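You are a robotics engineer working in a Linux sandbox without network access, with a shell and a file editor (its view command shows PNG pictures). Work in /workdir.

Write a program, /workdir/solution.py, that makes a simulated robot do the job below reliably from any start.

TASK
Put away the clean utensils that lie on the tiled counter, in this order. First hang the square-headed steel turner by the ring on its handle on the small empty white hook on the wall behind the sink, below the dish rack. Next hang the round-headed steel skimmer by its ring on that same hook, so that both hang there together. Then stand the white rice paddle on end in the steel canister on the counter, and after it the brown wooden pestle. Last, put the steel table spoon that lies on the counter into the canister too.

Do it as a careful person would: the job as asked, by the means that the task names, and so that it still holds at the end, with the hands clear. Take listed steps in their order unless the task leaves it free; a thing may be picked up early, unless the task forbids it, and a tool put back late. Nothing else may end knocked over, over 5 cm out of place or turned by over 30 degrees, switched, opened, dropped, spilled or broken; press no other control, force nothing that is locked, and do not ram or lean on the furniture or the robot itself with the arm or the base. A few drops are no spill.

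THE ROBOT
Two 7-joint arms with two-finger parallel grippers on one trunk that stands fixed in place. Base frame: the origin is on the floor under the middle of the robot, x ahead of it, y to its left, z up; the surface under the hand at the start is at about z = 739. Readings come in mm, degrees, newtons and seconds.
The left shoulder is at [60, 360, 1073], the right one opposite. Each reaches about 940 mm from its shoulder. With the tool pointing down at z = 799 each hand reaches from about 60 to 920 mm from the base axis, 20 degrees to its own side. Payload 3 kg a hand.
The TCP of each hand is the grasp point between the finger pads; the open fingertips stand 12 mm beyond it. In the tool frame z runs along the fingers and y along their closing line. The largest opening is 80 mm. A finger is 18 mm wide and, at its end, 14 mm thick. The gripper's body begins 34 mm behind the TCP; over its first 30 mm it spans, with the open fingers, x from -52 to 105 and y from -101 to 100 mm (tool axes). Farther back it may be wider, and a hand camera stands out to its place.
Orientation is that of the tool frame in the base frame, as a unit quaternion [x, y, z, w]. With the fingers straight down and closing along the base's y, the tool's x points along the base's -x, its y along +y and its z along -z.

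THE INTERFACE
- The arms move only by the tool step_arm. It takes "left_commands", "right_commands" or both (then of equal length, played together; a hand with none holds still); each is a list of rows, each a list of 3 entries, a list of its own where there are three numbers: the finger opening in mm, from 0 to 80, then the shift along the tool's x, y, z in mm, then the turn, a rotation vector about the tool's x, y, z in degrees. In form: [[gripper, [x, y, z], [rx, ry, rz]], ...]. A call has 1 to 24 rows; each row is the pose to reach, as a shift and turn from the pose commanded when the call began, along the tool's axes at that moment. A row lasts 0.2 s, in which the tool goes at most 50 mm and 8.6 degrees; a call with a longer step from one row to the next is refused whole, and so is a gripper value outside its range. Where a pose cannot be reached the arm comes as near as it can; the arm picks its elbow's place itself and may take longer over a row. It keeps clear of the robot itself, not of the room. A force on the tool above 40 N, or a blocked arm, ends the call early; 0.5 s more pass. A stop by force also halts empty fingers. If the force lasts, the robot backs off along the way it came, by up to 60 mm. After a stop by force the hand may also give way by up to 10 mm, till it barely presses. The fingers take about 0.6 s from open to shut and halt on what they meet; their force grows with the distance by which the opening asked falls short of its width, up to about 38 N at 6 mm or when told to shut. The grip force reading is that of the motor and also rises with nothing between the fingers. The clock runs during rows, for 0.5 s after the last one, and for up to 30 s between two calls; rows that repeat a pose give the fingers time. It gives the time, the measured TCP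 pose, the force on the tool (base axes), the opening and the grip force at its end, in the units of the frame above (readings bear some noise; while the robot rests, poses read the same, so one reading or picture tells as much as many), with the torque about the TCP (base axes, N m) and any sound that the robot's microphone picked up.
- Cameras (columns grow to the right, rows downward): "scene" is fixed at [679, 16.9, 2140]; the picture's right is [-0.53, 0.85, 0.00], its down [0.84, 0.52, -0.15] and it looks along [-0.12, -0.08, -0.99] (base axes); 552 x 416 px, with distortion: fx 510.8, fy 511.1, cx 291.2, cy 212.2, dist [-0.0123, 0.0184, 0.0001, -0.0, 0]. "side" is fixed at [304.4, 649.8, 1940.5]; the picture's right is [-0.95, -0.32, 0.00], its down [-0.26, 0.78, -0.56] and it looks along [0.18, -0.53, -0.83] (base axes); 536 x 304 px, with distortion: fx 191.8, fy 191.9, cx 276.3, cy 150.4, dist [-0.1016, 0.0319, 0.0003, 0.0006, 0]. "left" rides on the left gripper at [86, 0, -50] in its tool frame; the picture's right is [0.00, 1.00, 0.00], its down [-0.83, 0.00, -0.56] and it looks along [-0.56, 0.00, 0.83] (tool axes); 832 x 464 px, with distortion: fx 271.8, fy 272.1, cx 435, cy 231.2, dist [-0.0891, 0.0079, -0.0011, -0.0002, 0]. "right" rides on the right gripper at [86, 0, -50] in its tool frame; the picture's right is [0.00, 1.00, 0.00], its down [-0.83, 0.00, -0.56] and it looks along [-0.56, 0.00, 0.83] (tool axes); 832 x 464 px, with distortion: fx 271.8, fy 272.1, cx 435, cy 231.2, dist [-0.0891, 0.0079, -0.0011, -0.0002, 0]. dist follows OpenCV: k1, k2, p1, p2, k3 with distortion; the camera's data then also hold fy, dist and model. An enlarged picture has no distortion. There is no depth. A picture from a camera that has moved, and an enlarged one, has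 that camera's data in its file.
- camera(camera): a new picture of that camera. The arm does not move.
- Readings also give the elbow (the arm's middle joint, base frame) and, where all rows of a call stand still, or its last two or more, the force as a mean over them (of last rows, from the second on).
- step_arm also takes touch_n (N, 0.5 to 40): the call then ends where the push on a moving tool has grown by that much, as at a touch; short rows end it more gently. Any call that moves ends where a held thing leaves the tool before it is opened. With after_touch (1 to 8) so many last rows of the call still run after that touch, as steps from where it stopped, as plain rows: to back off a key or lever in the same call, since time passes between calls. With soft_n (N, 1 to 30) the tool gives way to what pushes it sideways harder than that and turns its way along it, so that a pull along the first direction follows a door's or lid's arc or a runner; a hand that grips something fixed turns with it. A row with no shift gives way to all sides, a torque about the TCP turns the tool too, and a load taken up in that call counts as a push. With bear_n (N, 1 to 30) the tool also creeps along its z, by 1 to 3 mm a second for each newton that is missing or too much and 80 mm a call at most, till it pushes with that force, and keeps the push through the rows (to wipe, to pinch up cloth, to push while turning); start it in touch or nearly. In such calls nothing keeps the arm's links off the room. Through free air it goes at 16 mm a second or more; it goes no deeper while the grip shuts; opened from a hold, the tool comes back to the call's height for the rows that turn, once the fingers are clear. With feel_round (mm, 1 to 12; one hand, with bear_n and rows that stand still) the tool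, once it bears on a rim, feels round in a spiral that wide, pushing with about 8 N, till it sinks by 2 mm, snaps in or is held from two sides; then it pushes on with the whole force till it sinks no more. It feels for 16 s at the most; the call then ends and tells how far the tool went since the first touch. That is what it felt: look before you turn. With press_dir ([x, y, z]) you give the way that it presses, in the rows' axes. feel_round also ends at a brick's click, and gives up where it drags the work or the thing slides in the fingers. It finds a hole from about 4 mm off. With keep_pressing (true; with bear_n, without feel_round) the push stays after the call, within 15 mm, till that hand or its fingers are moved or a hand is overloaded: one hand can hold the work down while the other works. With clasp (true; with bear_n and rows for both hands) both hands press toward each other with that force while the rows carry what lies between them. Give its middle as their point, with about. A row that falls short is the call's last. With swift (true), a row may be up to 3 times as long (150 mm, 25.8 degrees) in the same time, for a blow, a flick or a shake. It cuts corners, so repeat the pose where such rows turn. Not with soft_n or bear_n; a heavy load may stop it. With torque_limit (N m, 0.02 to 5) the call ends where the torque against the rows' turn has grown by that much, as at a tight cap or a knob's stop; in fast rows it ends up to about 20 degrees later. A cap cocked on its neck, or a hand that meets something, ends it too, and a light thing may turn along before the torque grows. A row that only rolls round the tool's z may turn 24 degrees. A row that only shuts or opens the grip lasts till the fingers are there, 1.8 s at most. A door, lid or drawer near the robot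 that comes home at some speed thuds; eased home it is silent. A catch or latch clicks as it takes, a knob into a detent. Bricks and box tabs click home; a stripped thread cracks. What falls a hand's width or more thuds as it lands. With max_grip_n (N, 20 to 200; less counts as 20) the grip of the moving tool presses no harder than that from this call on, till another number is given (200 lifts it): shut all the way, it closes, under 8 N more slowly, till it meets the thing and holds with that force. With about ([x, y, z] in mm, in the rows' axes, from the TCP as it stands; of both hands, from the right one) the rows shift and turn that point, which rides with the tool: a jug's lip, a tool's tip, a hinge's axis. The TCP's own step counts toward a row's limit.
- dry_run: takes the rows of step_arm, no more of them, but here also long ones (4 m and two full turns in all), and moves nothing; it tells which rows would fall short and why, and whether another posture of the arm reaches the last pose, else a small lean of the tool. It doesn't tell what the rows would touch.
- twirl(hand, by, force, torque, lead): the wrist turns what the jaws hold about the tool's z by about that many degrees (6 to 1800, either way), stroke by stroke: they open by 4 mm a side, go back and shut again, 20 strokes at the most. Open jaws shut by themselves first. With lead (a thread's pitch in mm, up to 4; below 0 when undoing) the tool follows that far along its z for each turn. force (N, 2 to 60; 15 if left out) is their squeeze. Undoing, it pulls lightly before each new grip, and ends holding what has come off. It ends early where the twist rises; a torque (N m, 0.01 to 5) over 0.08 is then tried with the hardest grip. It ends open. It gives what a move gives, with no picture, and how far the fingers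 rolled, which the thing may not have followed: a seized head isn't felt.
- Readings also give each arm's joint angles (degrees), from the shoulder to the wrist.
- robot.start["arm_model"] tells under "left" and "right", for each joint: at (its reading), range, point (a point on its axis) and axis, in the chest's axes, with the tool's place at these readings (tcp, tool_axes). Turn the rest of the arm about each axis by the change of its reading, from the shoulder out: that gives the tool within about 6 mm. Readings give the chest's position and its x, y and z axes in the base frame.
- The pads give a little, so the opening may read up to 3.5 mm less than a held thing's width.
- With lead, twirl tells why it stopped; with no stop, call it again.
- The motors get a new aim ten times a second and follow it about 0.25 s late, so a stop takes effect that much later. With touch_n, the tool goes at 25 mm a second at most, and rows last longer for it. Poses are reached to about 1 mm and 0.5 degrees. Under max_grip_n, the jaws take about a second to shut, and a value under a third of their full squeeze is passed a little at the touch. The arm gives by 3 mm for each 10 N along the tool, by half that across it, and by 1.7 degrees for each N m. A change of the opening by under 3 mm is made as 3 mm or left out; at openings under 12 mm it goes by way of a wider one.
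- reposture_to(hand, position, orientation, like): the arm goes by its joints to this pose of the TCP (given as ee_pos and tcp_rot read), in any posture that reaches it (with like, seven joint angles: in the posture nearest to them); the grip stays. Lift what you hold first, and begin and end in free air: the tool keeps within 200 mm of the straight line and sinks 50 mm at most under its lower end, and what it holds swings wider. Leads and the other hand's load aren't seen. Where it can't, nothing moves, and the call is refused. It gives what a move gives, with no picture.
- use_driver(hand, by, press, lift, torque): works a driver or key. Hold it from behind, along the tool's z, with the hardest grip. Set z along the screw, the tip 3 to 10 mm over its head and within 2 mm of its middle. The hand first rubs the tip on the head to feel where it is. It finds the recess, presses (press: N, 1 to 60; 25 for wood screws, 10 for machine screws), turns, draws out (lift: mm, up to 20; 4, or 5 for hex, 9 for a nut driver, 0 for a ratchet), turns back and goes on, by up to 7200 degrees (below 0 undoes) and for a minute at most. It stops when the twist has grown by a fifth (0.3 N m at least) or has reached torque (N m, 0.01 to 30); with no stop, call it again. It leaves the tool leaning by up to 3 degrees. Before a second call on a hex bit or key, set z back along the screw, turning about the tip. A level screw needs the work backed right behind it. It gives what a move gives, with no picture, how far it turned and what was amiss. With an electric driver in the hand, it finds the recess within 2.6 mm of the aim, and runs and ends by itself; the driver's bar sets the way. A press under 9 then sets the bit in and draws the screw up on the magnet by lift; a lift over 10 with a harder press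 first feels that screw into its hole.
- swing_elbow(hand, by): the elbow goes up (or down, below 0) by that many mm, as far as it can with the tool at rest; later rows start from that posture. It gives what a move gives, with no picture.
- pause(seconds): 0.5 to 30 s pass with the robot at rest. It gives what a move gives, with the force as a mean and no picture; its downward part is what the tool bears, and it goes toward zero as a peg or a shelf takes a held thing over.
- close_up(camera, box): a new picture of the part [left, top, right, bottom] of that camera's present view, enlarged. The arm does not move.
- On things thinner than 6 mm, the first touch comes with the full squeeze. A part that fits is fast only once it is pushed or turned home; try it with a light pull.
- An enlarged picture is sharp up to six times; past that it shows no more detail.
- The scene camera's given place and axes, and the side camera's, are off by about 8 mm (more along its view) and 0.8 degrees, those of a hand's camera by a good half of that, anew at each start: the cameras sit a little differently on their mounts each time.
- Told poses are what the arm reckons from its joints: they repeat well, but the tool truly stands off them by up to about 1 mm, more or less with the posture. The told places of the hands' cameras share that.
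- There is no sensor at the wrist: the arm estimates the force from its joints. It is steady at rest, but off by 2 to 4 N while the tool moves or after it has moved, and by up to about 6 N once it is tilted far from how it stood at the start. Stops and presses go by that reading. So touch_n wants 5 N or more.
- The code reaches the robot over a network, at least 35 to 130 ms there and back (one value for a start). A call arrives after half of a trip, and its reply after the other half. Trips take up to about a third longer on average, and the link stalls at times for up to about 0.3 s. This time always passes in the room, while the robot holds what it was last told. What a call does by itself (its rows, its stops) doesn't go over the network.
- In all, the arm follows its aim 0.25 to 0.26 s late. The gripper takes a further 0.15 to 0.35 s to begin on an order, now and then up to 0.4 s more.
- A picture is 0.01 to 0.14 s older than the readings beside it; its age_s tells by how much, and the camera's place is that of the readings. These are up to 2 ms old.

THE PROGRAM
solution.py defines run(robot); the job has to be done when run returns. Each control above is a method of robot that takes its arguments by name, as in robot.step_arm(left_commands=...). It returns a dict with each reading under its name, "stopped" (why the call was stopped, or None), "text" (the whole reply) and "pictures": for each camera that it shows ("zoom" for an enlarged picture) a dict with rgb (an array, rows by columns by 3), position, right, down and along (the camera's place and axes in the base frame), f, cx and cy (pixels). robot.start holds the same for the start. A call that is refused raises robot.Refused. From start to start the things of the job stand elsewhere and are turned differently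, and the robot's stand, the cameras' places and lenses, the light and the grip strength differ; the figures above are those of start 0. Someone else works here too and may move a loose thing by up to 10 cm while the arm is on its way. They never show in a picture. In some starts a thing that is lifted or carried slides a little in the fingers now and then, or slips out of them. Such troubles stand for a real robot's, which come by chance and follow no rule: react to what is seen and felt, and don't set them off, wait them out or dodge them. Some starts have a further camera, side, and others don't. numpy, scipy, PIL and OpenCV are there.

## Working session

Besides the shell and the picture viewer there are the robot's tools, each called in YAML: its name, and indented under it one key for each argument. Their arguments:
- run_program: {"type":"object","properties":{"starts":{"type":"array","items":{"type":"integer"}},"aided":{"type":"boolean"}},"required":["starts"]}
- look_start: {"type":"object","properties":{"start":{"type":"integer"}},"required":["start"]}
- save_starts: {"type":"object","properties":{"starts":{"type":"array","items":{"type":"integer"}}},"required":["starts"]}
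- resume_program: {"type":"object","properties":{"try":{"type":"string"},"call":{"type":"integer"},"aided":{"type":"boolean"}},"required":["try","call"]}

Start 0 reads:
t: 0.0
left_ee_pos: [522.1, 349.0, 1350.4]
left_tcp_rot: [0.0, 1.0, 0.0, 0.0]
left_wrist_force: [0.0, 0.0, 0.0]
left_torque: [0.0, 0.0, 0.0]
left_finger_gap: 79.9
left_finger_force: 0.0
left_joint angles: [5.4, -12.1, -3.3, 90.4, -0.7, 101.6, 2.0]
left_elbow: [74.9, 363.1, 1399.0]
right_ee_pos: [479.7, -69.7, 1309.0]
right_tcp_rot: [0.0, 1.0, 0.001, 0.0]
right_wrist_force: [0.0, 0.0, 0.0]
right_torque: [0.0, 0.0, 0.0]
right_finger_gap: 79.9
right_finger_force: 0.1
right_joint angles: [28.0, -6.2, 6.1, 90.6, 0.7, 95.5, 34.1]
right_elbow: [98.1, -330.0, 1396.0]
chest position: [-0.1, 0.0, 1073.1]
chest axes: [[1.0, 0.0, 0.0], [0.0, 1.0, 0.0], [0.0, 0.0, 1.0]]
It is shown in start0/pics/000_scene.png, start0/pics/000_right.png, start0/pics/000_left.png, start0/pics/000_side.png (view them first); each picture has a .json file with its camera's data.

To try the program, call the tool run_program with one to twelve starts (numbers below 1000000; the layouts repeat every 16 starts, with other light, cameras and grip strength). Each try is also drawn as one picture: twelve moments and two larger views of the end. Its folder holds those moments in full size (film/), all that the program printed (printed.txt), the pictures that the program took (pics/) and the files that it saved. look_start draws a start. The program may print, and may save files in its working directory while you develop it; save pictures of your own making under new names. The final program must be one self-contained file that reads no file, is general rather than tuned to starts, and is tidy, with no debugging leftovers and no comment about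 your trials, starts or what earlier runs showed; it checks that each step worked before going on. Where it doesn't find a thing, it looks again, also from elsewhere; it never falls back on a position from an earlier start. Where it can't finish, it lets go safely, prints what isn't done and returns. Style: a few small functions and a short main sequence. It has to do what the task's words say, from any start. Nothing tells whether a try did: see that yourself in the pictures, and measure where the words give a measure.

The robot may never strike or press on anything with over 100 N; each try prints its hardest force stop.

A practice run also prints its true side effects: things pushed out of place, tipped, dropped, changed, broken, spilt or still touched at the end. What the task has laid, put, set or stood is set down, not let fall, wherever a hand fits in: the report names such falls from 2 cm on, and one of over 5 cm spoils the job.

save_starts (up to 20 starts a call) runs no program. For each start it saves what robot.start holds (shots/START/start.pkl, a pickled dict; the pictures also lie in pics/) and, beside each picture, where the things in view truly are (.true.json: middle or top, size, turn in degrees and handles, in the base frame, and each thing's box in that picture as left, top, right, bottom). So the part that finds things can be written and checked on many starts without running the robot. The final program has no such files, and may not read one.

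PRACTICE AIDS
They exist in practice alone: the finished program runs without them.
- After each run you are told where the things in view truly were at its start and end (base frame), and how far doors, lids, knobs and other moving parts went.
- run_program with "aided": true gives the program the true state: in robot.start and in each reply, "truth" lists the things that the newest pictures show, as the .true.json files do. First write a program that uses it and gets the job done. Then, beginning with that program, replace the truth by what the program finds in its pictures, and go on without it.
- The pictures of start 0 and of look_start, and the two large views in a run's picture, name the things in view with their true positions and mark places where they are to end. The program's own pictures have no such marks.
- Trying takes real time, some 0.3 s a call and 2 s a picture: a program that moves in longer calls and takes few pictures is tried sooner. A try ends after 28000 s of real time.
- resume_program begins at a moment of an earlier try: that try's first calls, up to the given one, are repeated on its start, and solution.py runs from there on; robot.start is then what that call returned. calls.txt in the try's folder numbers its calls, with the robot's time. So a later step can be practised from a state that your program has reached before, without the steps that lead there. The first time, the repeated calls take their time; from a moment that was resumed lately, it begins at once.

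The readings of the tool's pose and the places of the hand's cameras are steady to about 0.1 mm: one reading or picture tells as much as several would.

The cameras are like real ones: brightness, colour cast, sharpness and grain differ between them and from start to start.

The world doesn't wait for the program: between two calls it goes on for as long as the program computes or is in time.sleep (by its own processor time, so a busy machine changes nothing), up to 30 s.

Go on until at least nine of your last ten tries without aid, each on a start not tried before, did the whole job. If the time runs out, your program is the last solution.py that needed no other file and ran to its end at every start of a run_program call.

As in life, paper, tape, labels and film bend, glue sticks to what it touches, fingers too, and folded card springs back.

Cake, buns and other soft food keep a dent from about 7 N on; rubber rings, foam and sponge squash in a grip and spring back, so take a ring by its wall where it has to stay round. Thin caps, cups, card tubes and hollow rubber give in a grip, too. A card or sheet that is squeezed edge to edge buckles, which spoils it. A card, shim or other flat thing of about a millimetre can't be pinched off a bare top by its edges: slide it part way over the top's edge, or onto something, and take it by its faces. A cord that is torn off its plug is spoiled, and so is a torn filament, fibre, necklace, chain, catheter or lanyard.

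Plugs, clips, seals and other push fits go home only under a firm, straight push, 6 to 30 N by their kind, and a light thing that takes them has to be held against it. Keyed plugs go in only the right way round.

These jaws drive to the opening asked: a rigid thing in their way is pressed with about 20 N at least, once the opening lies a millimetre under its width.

```bash
cd /workdir; ls -laR . | head -50; cat start0/pics/*.json; nproc; free -g
```

```text
.:
total 16
drwxr-xr-x  4 agent agent 4096 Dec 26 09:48 .
drwxr-xr-x 22 root  root  4096 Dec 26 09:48 ..
drwxr-xr-x  2 agent agent 4096 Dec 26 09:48 pics
drwxr-xr-x  3 agent agent 4096 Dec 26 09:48 start0

./pics:
total 8
drwxr-xr-x 2 agent agent 4096 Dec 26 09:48 .
drwxr-xr-x 4 agent agent 4096 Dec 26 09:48 ..

./start0:
total 12
drwxr-xr-x 3 agent agent 4096 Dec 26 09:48 .
drwxr-xr-x 4 agent agent 4096 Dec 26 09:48 ..
drwxr-xr-x 2 agent agent 4096 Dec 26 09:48 pics

./start0/pics:
total 1752
drwxr-xr-x 2 agent agent   4096 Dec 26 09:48 .
drwxr-xr-x 3 agent agent   4096 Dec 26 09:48 ..
-rw-r--r-- 1 agent agent    270 Jan  1  1970 000_left.json
-rw-r--r-- 1 agent agent 524887 Jan  1  1970 000_left.png
-rw-r--r-- 1 agent agent    273 Jan  1  1970 000_right.json
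-rw-r--r-- 1 agent agent 533877 Jan  1  1970 000_right.png
-rw-r--r-- 1 agent agent    271 Jan  1  1970 000_scene.json
-rw-r--r-- 1 agent agent 421499 Jan  1  1970 000_scene.png
-rw-r--r-- 1 agent agent    273 Jan  1  1970 000_side.json
-rw-r--r-- 1 agent agent 281719 Jan  1  1970 000_side.png
{"position": [434.9, 348.7, 1400.4], "right": [0.0006, 1.0, -0.0009], "down": [0.8272, -0.0, 0.562], "along": [0.562, -0.0011, -0.8272], "f": 271.8, "cx": 435.0, "cy": 231.2, "fy": 272.1, "dist": [-0.0891, 0.0079, -0.0011, -0.0002, 0], "model": "radial", "age_s": 0.083}{"position": [394.2, -69.5, 1359.3], "right": [0.0001, 1.0, 0.0003], "down": [0.8268, -0.0003, 0.5625], "along": [0.5625, 0.0002, -0.8268], "f": 271.8, "cx": 435.0, "cy": 231.2, "fy": 272.1, "dist": [-0.0891, 0.0079, -0.0011, -0.0002, 0], "model": "radial", "age_s": 0.102}{"position": [679.0, 16.9, 2140.0], "right": [-0.5269, 0.8499, 0.0], "down": [0.8409, 0.5213, -0.1455], "along": [-0.1237, -0.0767, -0.9894], "f": 510.8, "cx": 291.2, "cy": 212.2, "fy": 511.1, "dist": [-0.0123, 0.0184, 0.0001, -0.0, 0], "model": "radial", "age_s": 0.107}{"position": [304.4, 649.8, 1940.5], "right": [-0.9471, -0.3208, 0.0], "down": [-0.2649, 0.782, -0.5643], "along": [0.181, -0.5344, -0.8256], "f": 191.8, "cx": 276.3, "cy": 150.4, "fy": 191.9, "dist": [-0.1016, 0.0319, 0.0003, 0.0006, 0], "model": "radial", "age_s": 0.107}2
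               total        used        free      shared  buff/cache   available
Mem:               3           0           3           0           0           3
Swap:              0           0           0
```

View /workdir/start0/pics/000_scene.png

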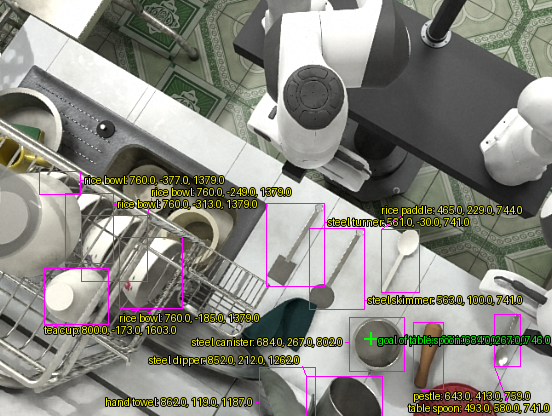

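View /workdir/start0/pics/000_right.png

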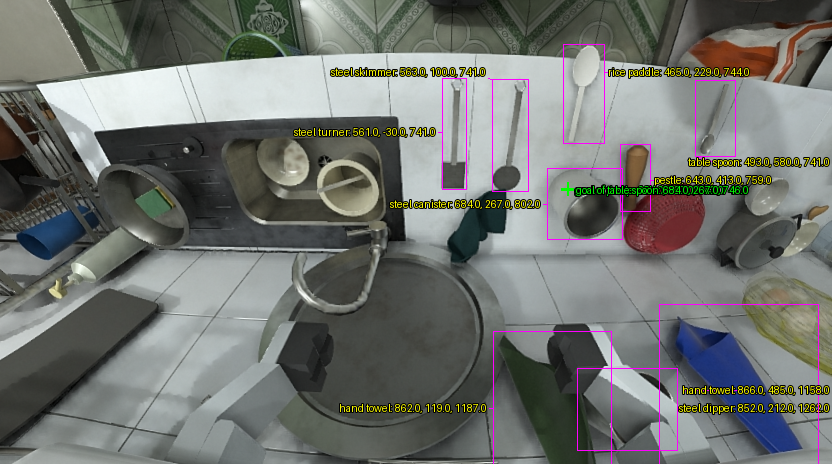

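View /workdir/start0/pics/000_left.png

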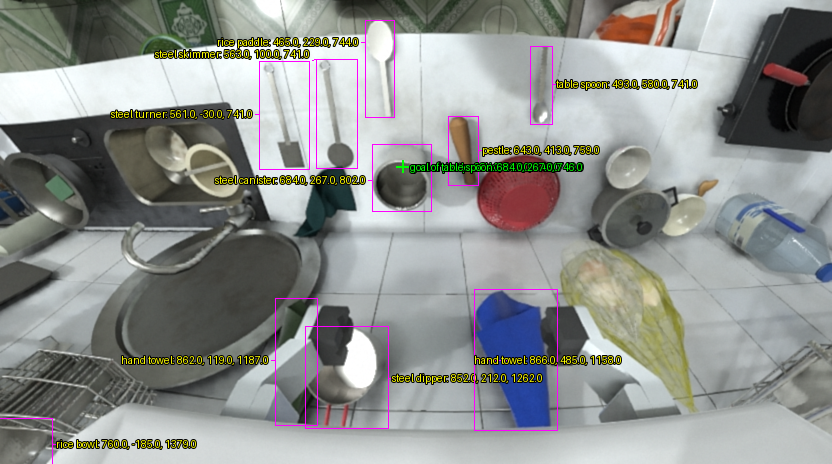

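View /workdir/start0/pics/000_side.png

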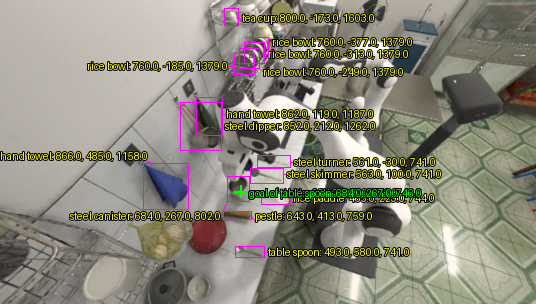

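save_starts:
  starts: [0,1,2,3,4,5,6,7,8,9,10,11,12,13,14,15]

```text
shots/0: start.pkl, pics/000_scene.true.json, pics/000_right.true.json, pics/000_left.true.json, pics/000_side.true.json
shots/1: start.pkl, pics/000_scene.true.json, pics/000_right.true.json, pics/000_left.true.json, pics/000_side.true.json
shots/2: start.pkl, pics/000_scene.true.json, pics/000_right.true.json, pics/000_left.true.json, pics/000_side.true.json
shots/3: start.pkl, pics/000_scene.true.json, pics/000_right.true.json, pics/000_left.true.json, pics/000_side.true.json
shots/4: start.pkl, pics/000_scene.true.json, pics/000_right.true.json, pics/000_left.true.json, pics/000_side.true.json
shots/5: start.pkl, pics/000_scene.true.json, pics/000_right.true.json, pics/000_left.true.json, pics/000_side.true.json
shots/6: start.pkl, pics/000_scene.true.json, pics/000_right.true.json, pics/000_left.true.json, pics/000_side.true.json
shots/7: start.pkl, pics/000_scene.true.json, pics/000_right.true.json, pics/000_left.true.json, pics/000_side.true.json
shots/8: start.pkl, pics/000_scene.true.json, pics/000_right.true.json, pics/000_left.true.json, pics/000_side.true.json
shots/9: start.pkl, pics/000_scene.true.json, pics/000_right.true.json, pics/000_left.true.json, pics/000_side.true.json
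shots/10: start.pkl, pics/000_scene.true.json, pics/000_right.true.json, pics/000_left.true.json, pics/000_side.true.json
shots/11: start.pkl, pics/000_scene.true.json, pics/000_right.true.json, pics/000_left.true.json, pics/000_side.true.json
shots/12: start.pkl, pics/000_scene.true.json, pics/000_right.true.json, pics/000_left.true.json, pics/000_side.true.json
shots/13: start.pkl, pics/000_scene.true.json, pics/000_right.true.json, pics/000_left.true.json, pics/000_side.true.json
shots/14: start.pkl, pics/000_scene.true.json, pics/000_right.true.json, pics/000_left.true.json, pics/000_side.true.json
shots/15: start.pkl, pics/000_scene.true.json, pics/000_right.true.json, pics/000_left.true.json, pics/000_side.true.json
```

```bash
cd /workdir; ls -R shots/0 shots/5; cat shots/0/pics/000_right.true.json; echo; cat shots/0/pics/000_scene.true.json; python3 -c "
import pickle,pprint
s=pickle.load(open('shots/0/start.pkl','rb'))
for k,v in s.items():
    if k=='pictures':
        for c,p in v.items(): print(c,{a:(b if a!='rgb' else b.shape) for a,b in p.items()})
    else: print(k); pprint.pprint(v,width=200)
"; python3 -V; pip list 2>/dev/null
```

```text
shots/0:
pics
start.pkl

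shots/0/pics:
000_left.json
000_left.png
000_left.true.json
000_right.json
000_right.png
000_right.true.json
000_scene.json
000_scene.png
000_scene.true.json
000_side.json
000_side.png
000_side.true.json

shots/5:
pics
start.pkl

shots/5/pics:
000_left.json
000_left.png
000_left.true.json
000_right.json
000_right.png
000_right.true.json
000_scene.json
000_scene.png
000_scene.true.json
000_side.json
000_side.png
000_side.true.json
{"time_s": 0.0, "things": [{"name": "steel turner", "centre": [561.0, -30.0, 741.0], "size": [56.0, 4.0, 247.0], "yaw": -90.0, "tilt": 90, "foot_top_z": [738.0, 743.0], "box": [442, 78, 466, 189]}, {"name": "white hook", "top": [871.0, -454.0, 1175.0], "size": [8.0, 24.0], "yaw": -90.0}, {"name": "steel skimmer", "centre": [563.0, 100.0, 741.0], "size": [68.0, 4.0, 251.0], "yaw": -90.0, "tilt": 90, "foot_top_z": [738.0, 743.0], "box": [492, 79, 528, 191]}, {"name": "rice paddle", "centre": [465.0, 229.0, 744.0], "size": [190.0, 55.0, 10.0], "yaw": -178.0, "tilt": 0, "foot_top_z": [739.0, 749.0], "box": [563, 44, 604, 143]}, {"name": "rack pot", "top": [684.0, 267.0, 743.0], "size": [79.0, 79.0], "yaw": 25.0}, {"name": "pestle", "centre": [643.0, 413.0, 759.0], "size": [46.0, 46.0, 172.0], "yaw": -90.0, "tilt": 92, "foot_top_z": [729.0, 789.0], "handles": [[676.0, 421.0, 758.0]], "box": [620, 144, 650, 211]}, {"name": "table spoon", "centre": [493.0, 580.0, 741.0], "size": [160.0, 36.0, 10.0], "yaw": 4.0, "tilt": 3, "foot_top_z": [732.0, 751.0], "box": [695, 80, 735, 156]}, {"name": "steel canister", "centre": [684.0, 267.0, 802.0], "size": [116.0, 116.0, 125.0], "yaw": 25.0, "tilt": 0, "foot_top_z": [739.0, 864.0], "box": [547, 168, 622, 239]}, {"name": "rice bowl", "centre": [760.0, -185.0, 1379.0], "size": [112.0, 107.0, 56.0], "yaw": -90.0, "tilt":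 86, "foot_top_z": [1321.0, 1437.0]}, {"name": "rice bowl", "centre": [760.0, -249.0, 1379.0], "size": [112.0, 107.0, 56.0], "yaw": -90.0, "tilt": 86, "foot_top_z": [1321.0, 1437.0]}, {"name": "steel dipper", "centre": [852.0, 212.0, 1262.0], "size": [256.0, 99.0, 139.0], "yaw": 0.0, "tilt": 56, "foot_top_z": [1117.0, 1406.0], "box": [577, 368, 677, 450]}, {"name": "rice bowl", "centre": [760.0, -313.0, 1379.0], "size": [112.0, 107.0, 56.0], "yaw": -90.0, "tilt": 86, "foot_top_z": [1321.0, 1437.0]}, {"name": "hand towel", "centre": [866.0, 485.0, 1158.0], "corners": [[881.0, 435.0, 1073.0], [885.0, 546.0, 1107.0], [844.0, 544.0, 1063.0], [864.0, 418.0, 1107.0]], "top_z": 1361.0, "own_corners": [[851.0, 550.0, 1059.0], [864.0, 418.0, 1107.0], [875.0, 428.0, 1069.0], [885.0, 546.0, 1107.0]], "lies_open": 0.17, "box": [659, 304, 818, 474]}, {"name": "rice bowl", "centre": [760.0, -377.0, 1379.0], "size": [112.0, 107.0, 56.0], "yaw": -90.0, "tilt": 86, "foot_top_z": [1321.0, 1437.0]}, {"name": "hand towel", "centre": [862.0, 119.0, 1187.0], "corners": [[858.0, 56.0, 1079.0], [875.0, 171.0, 1128.0], [823.0, 155.0, 1140.0], [848.0, 48.0, 1066.0]], "top_z": 1367.0, "own_corners": [[839.0, 165.0, 1139.0], [856.0, 54.0, 1051.0], [866.0, 122.0, 1367.0], [882.0, 164.0, 1130.0]], "lies_open": 0.19, "box": [493, 331, 611, 489]}, {"name": "tea cup", "centre": [800.0, -173.0, 1603.0], "size": [60.0, 57.0, 51.0], "yaw": -90.0, "tilt": 180, "foot_top_z": [1578.0, 1629.0]}]}
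{"time_s": 0.0, "things": [{"name": "steel turner", "centre": [561.0, -30.0, 741.0], "size": [56.0, 4.0, 247.0], "yaw": -90.0, "tilt": 90, "foot_top_z": [738.0, 743.0], "box": [266, 203, 324, 286]}, {"name": "white hook", "top": [871.0, -454.0, 1175.0], "size": [8.0, 24.0], "yaw": -90.0}, {"name": "steel skimmer", "centre": [563.0, 100.0, 741.0], "size": [68.0, 4.0, 251.0], "yaw": -90.0, "tilt": 90, "foot_top_z": [738.0, 743.0], "box": [309, 228, 364, 309]}, {"name": "rice paddle", "centre": [465.0, 229.0, 744.0], "size": [190.0, 55.0, 10.0], "yaw": -178.0, "tilt": 0, "foot_top_z": [739.0, 749.0], "box": [381, 229, 419, 292]}, {"name": "rack pot", "top": [684.0, 267.0, 743.0], "size": [79.0, 79.0], "yaw": 25.0}, {"name": "pestle", "centre": [643.0, 413.0, 759.0], "size": [46.0, 46.0, 172.0], "yaw": -90.0, "tilt": 92, "foot_top_z": [729.0, 789.0], "handles": [[676.0, 421.0, 758.0]], "box": [413, 322, 443, 389]}, {"name": "table spoon", "centre": [493.0, 580.0, 741.0], "size": [160.0, 36.0, 10.0], "yaw": 4.0, "tilt": 3, "foot_top_z": [732.0, 751.0], "box": [494, 314, 520, 366]}, {"name": "steel canister", "centre": [684.0, 267.0, 802.0], "size": [116.0, 116.0, 125.0], "yaw": 25.0, "tilt": 0, "foot_top_z": [739.0, 864.0], "box": [349, 317, 404, 371]}, {"name": "rice bowl", "centre": [760.0, -185.0, 1379.0], "size": [112.0, 107.0, 56.0], "yaw": -90.0, "tilt": 86, "foot_top_z": [1321.0, 1437.0], "box": [119, 237, 182, 308]}, {"name": "rice bowl", "centre": [760.0, -249.0, 1379.0], "size": [112.0, 107.0, 56.0], "yaw": -90.0, "tilt": 86, "foot_top_z": [1321.0, 1437.0], "box": [81, 215, 147, 281]}, {"name": "steel dipper", "centre": [852.0, 212.0, 1262.0], "size": [256.0, 99.0, 139.0], "yaw": 0.0, "tilt": 56, "foot_top_z": [1117.0, 1406.0], "box": [306, 376, 382, 434]}, {"name":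 "rice bowl", "centre": [760.0, -313.0, 1379.0], "size": [112.0, 107.0, 56.0], "yaw": -90.0, "tilt": 86, "foot_top_z": [1321.0, 1437.0], "box": [65, 193, 113, 263]}, {"name": "hand towel", "centre": [866.0, 485.0, 1158.0], "corners": [[881.0, 435.0, 1073.0], [885.0, 546.0, 1107.0], [844.0, 544.0, 1063.0], [864.0, 418.0, 1107.0]], "top_z": 1361.0, "own_corners": [[851.0, 550.0, 1059.0], [864.0, 418.0, 1107.0], [875.0, 428.0, 1069.0], [885.0, 546.0, 1107.0]], "lies_open": 0.17}, {"name": "rice bowl", "centre": [760.0, -377.0, 1379.0], "size": [112.0, 107.0, 56.0], "yaw": -90.0, "tilt": 86, "foot_top_z": [1321.0, 1437.0], "box": [39, 171, 80, 194]}, {"name": "hand towel", "centre": [862.0, 119.0, 1187.0], "corners": [[858.0, 56.0, 1079.0], [875.0, 171.0, 1128.0], [823.0, 155.0, 1140.0], [848.0, 48.0, 1066.0]], "top_z": 1367.0, "own_corners": [[839.0, 165.0, 1139.0], [856.0, 54.0, 1051.0], [866.0, 122.0, 1367.0], [882.0, 164.0, 1130.0]], "lies_open": 0.19, "box": [259, 367, 315, 434]}, {"name": "tea cup", "centre": [800.0, -173.0, 1603.0], "size": [60.0, 57.0, 51.0], "yaw": -90.0, "tilt": 180, "foot_top_z": [1578.0, 1629.0], "box": [44, 268, 108, 324]}]}stopped
None
text
('t: 0.0\n'
 'left_ee_pos: [522.1, 349.0, 1350.4]\n'
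 'left_tcp_rot: [0.0, 1.0, 0.0, 0.0]\n'
 'left_wrist_force: [0.0, 0.0, 0.0]\n'
 'left_torque: [0.0, 0.0, 0.0]\n'
 'left_finger_gap: 79.9\n'
 'left_finger_force: 0.0\n'
 'left_joint angles: [5.4, -12.1, -3.3, 90.4, -0.7, 101.6, 2.0]\n'
 'left_elbow: [74.9, 363.1, 1399.0]\n'
 'right_ee_pos: [479.7, -69.7, 1309.0]\n'
 'right_tcp_rot: [0.0, 1.0, 0.001, 0.0]\n'
 'right_wrist_force: [0.0, 0.0, 0.0]\n'
 'right_torque: [0.0, 0.0, 0.0]\n'
 'right_finger_gap: 79.9\n'
 'right_finger_force: 0.1\n'
 'right_joint angles: [28.0, -6.2, 6.1, 90.6, 0.7, 95.5, 34.1]\n'
 'right_elbow: [98.1, -330.0, 1396.0]\n'
 'chest position: [-0.1, 0.0, 1073.1]\n'
 'chest axes: [[1.0, 0.0, 0.0], [0.0, 1.0, 0.0], [0.0, 0.0, 1.0]]')
t
0.0
left_ee_pos
[522.1, 349.0, 1350.4]
left_tcp_rot
[0.0, 1.0, 0.0, 0.0]
left_wrist_force
[0.0, 0.0, 0.0]
left_torque
[0.0, 0.0, 0.0]
left_finger_gap
79.9
left_finger_force
0.0
left_joint angles
[5.4, -12.1, -3.3, 90.4, -0.7, 101.6, 2.0]
left_elbow
[74.9, 363.1, 1399.0]
right_ee_pos
[479.7, -69.7, 1309.0]
right_tcp_rot
[0.0, 1.0, 0.001, 0.0]
right_wrist_force
[0.0, 0.0, 0.0]
right_torque
[0.0, 0.0, 0.0]
right_finger_gap
79.9
right_finger_force
0.1
right_joint angles
[28.0, -6.2, 6.1, 90.6, 0.7, 95.5, 34.1]
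right_elbow
[98.1, -330.0, 1396.0]
chest position
[-0.1, 0.0, 1073.1]
chest axes
[[1.0, 0.0, 0.0], [0.0, 1.0, 0.0], [0.0, 0.0, 1.0]]
scene {'position': array([ 679. ,   16.9, 2140. ]), 'right': array([-0.5269,  0.8499,  0.    ]), 'down': array([ 0.8409,  0.5213, -0.1455]), 'along': array([-0.1237, -0.0767, -0.9894]), 'f': 510.8, 'cx': 291.2, 'cy': 212.2, 'fy': 511.1, 'dist': array([-0.0123,  0.0184,  0.0001, -0.    ,  0.    ]), 'model': 'radial', 'age_s': 0.107, 'rgb': (416, 552, 3)}
right {'position': array([ 394.2,  -69.5, 1359.3]), 'right': array([1.e-04, 1.e+00, 3.e-04]), 'down': array([ 8.268e-01, -3.000e-04,  5.625e-01]), 'along': array([ 5.625e-01,  2.000e-04, -8.268e-01]), 'f': 271.8, 'cx': 435.0, 'cy': 231.2, 'fy': 272.1, 'dist': array([-0.0891,  0.0079, -0.0011, -0.0002,  0.    ]), 'model': 'radial', 'age_s': 0.102, 'rgb': (464, 832, 3)}
left {'position': array([ 434.9,  348.7, 1400.4]), 'right': array([ 6.e-04,  1.e+00, -9.e-04]), 'down': array([ 0.8272, -0.    ,  0.562 ]), 'along': array([ 0.562 , -0.0011, -0.8272]), 'f': 271.8, 'cx': 435.0, 'cy': 231.2, 'fy': 272.1, 'dist': array([-0.0891,  0.0079, -0.0011, -0.0002,  0.    ]), 'model': 'radial', 'age_s': 0.083, 'rgb': (464, 832, 3)}
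side {'position': array([ 304.4,  649.8, 1940.5]), 'right': array([-0.9471, -0.3208,  0.    ]), 'down': array([-0.2649,  0.782 , -0.5643]), 'along': array([ 0.181 , -0.5344, -0.8256]), 'f': 191.8, 'cx': 276.3, 'cy': 150.4, 'fy': 191.9, 'dist': array([-0.1016,  0.0319,  0.0003,  0.0006,  0.    ]), 'model': 'radial', 'age_s': 0.107, 'rgb': (304, 536, 3)}
arm_model
{'left': {'at': [5.39, -12.08, -3.33, 90.43, -0.71, 101.64, 2.0],
          'axis': [[0.0, 0.0, -1.0], [0.094, 0.9956, 0.0], [0.2083, -0.0197, -0.9779], [0.0372, 0.9992, -0.0122], [-0.9789, 0.034, -0.2016], [0.0347, 0.9994, 0.0], [0.0001, 0.0, 1.0]],
          'point': [[60.0, 360.0, 0.0], [60.0, 360.0, 0.0], [-5.8, 366.2, 309.0], [74.8, 363.4, 326.2], [434.1, 352.0, 484.5], [434.1, 352.0, 484.5], [522.0, 348.9, 377.5]],
          'range': [[-164.0, 164.0], [-99.0, 99.0], [-164.0, 164.0], [6.0, 174.0], [-164.0, 164.0], [-33.0, 179.0], [-209.0, 119.0]],
          'slides': [False, False, False, False, False, False, False],
          'tcp': [522.0, 348.9, 277.5],
          'tool_axes': [[-1.0, -0.0003, 0.0001], [-0.0003, 1.0, 0.0], [-0.0001, 0.0, -1.0]]},
 'right': {'at': [27.97, -6.24, 6.11, 90.58, 0.7, 95.54, 34.07],
           'axis': [[0.0, 0.0, 1.0], [-0.469, 0.8832, 0.0], [-0.096, -0.051, 0.9941], [-0.5597, 0.8286, -0.0116], [0.824, 0.558, 0.098], [-0.5608, 0.828, 0.0007], [0.0008, 0.0013, -1.0]],
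           'point': [[60.0, -360.0, 0.0], [60.0, -360.0, 0.0], [29.7, -376.1, 314.1], [97.6, -330.1, 323.0], [406.8, -119.6, 442.8], [406.8, -119.6, 442.8], [479.7, -70.1, 335.9]],
           'range': [[-164.0, 164.0], [-99.0, 99.0], [-164.0, 164.0], [6.0, 174.0], [-164.0, 164.0], [-33.0, 179.0], [-209.0, 119.0]],
           'slides': [False, False, False, False, False, False, False],
           'tcp': [479.8, -69.9, 235.9],
           'tool_axes': [[-1.0, -0.0008, -0.0008], [-0.0008, 1.0, 0.0013], [0.0008, 0.0013, -1.0]]}}
Python 3.13.15
```

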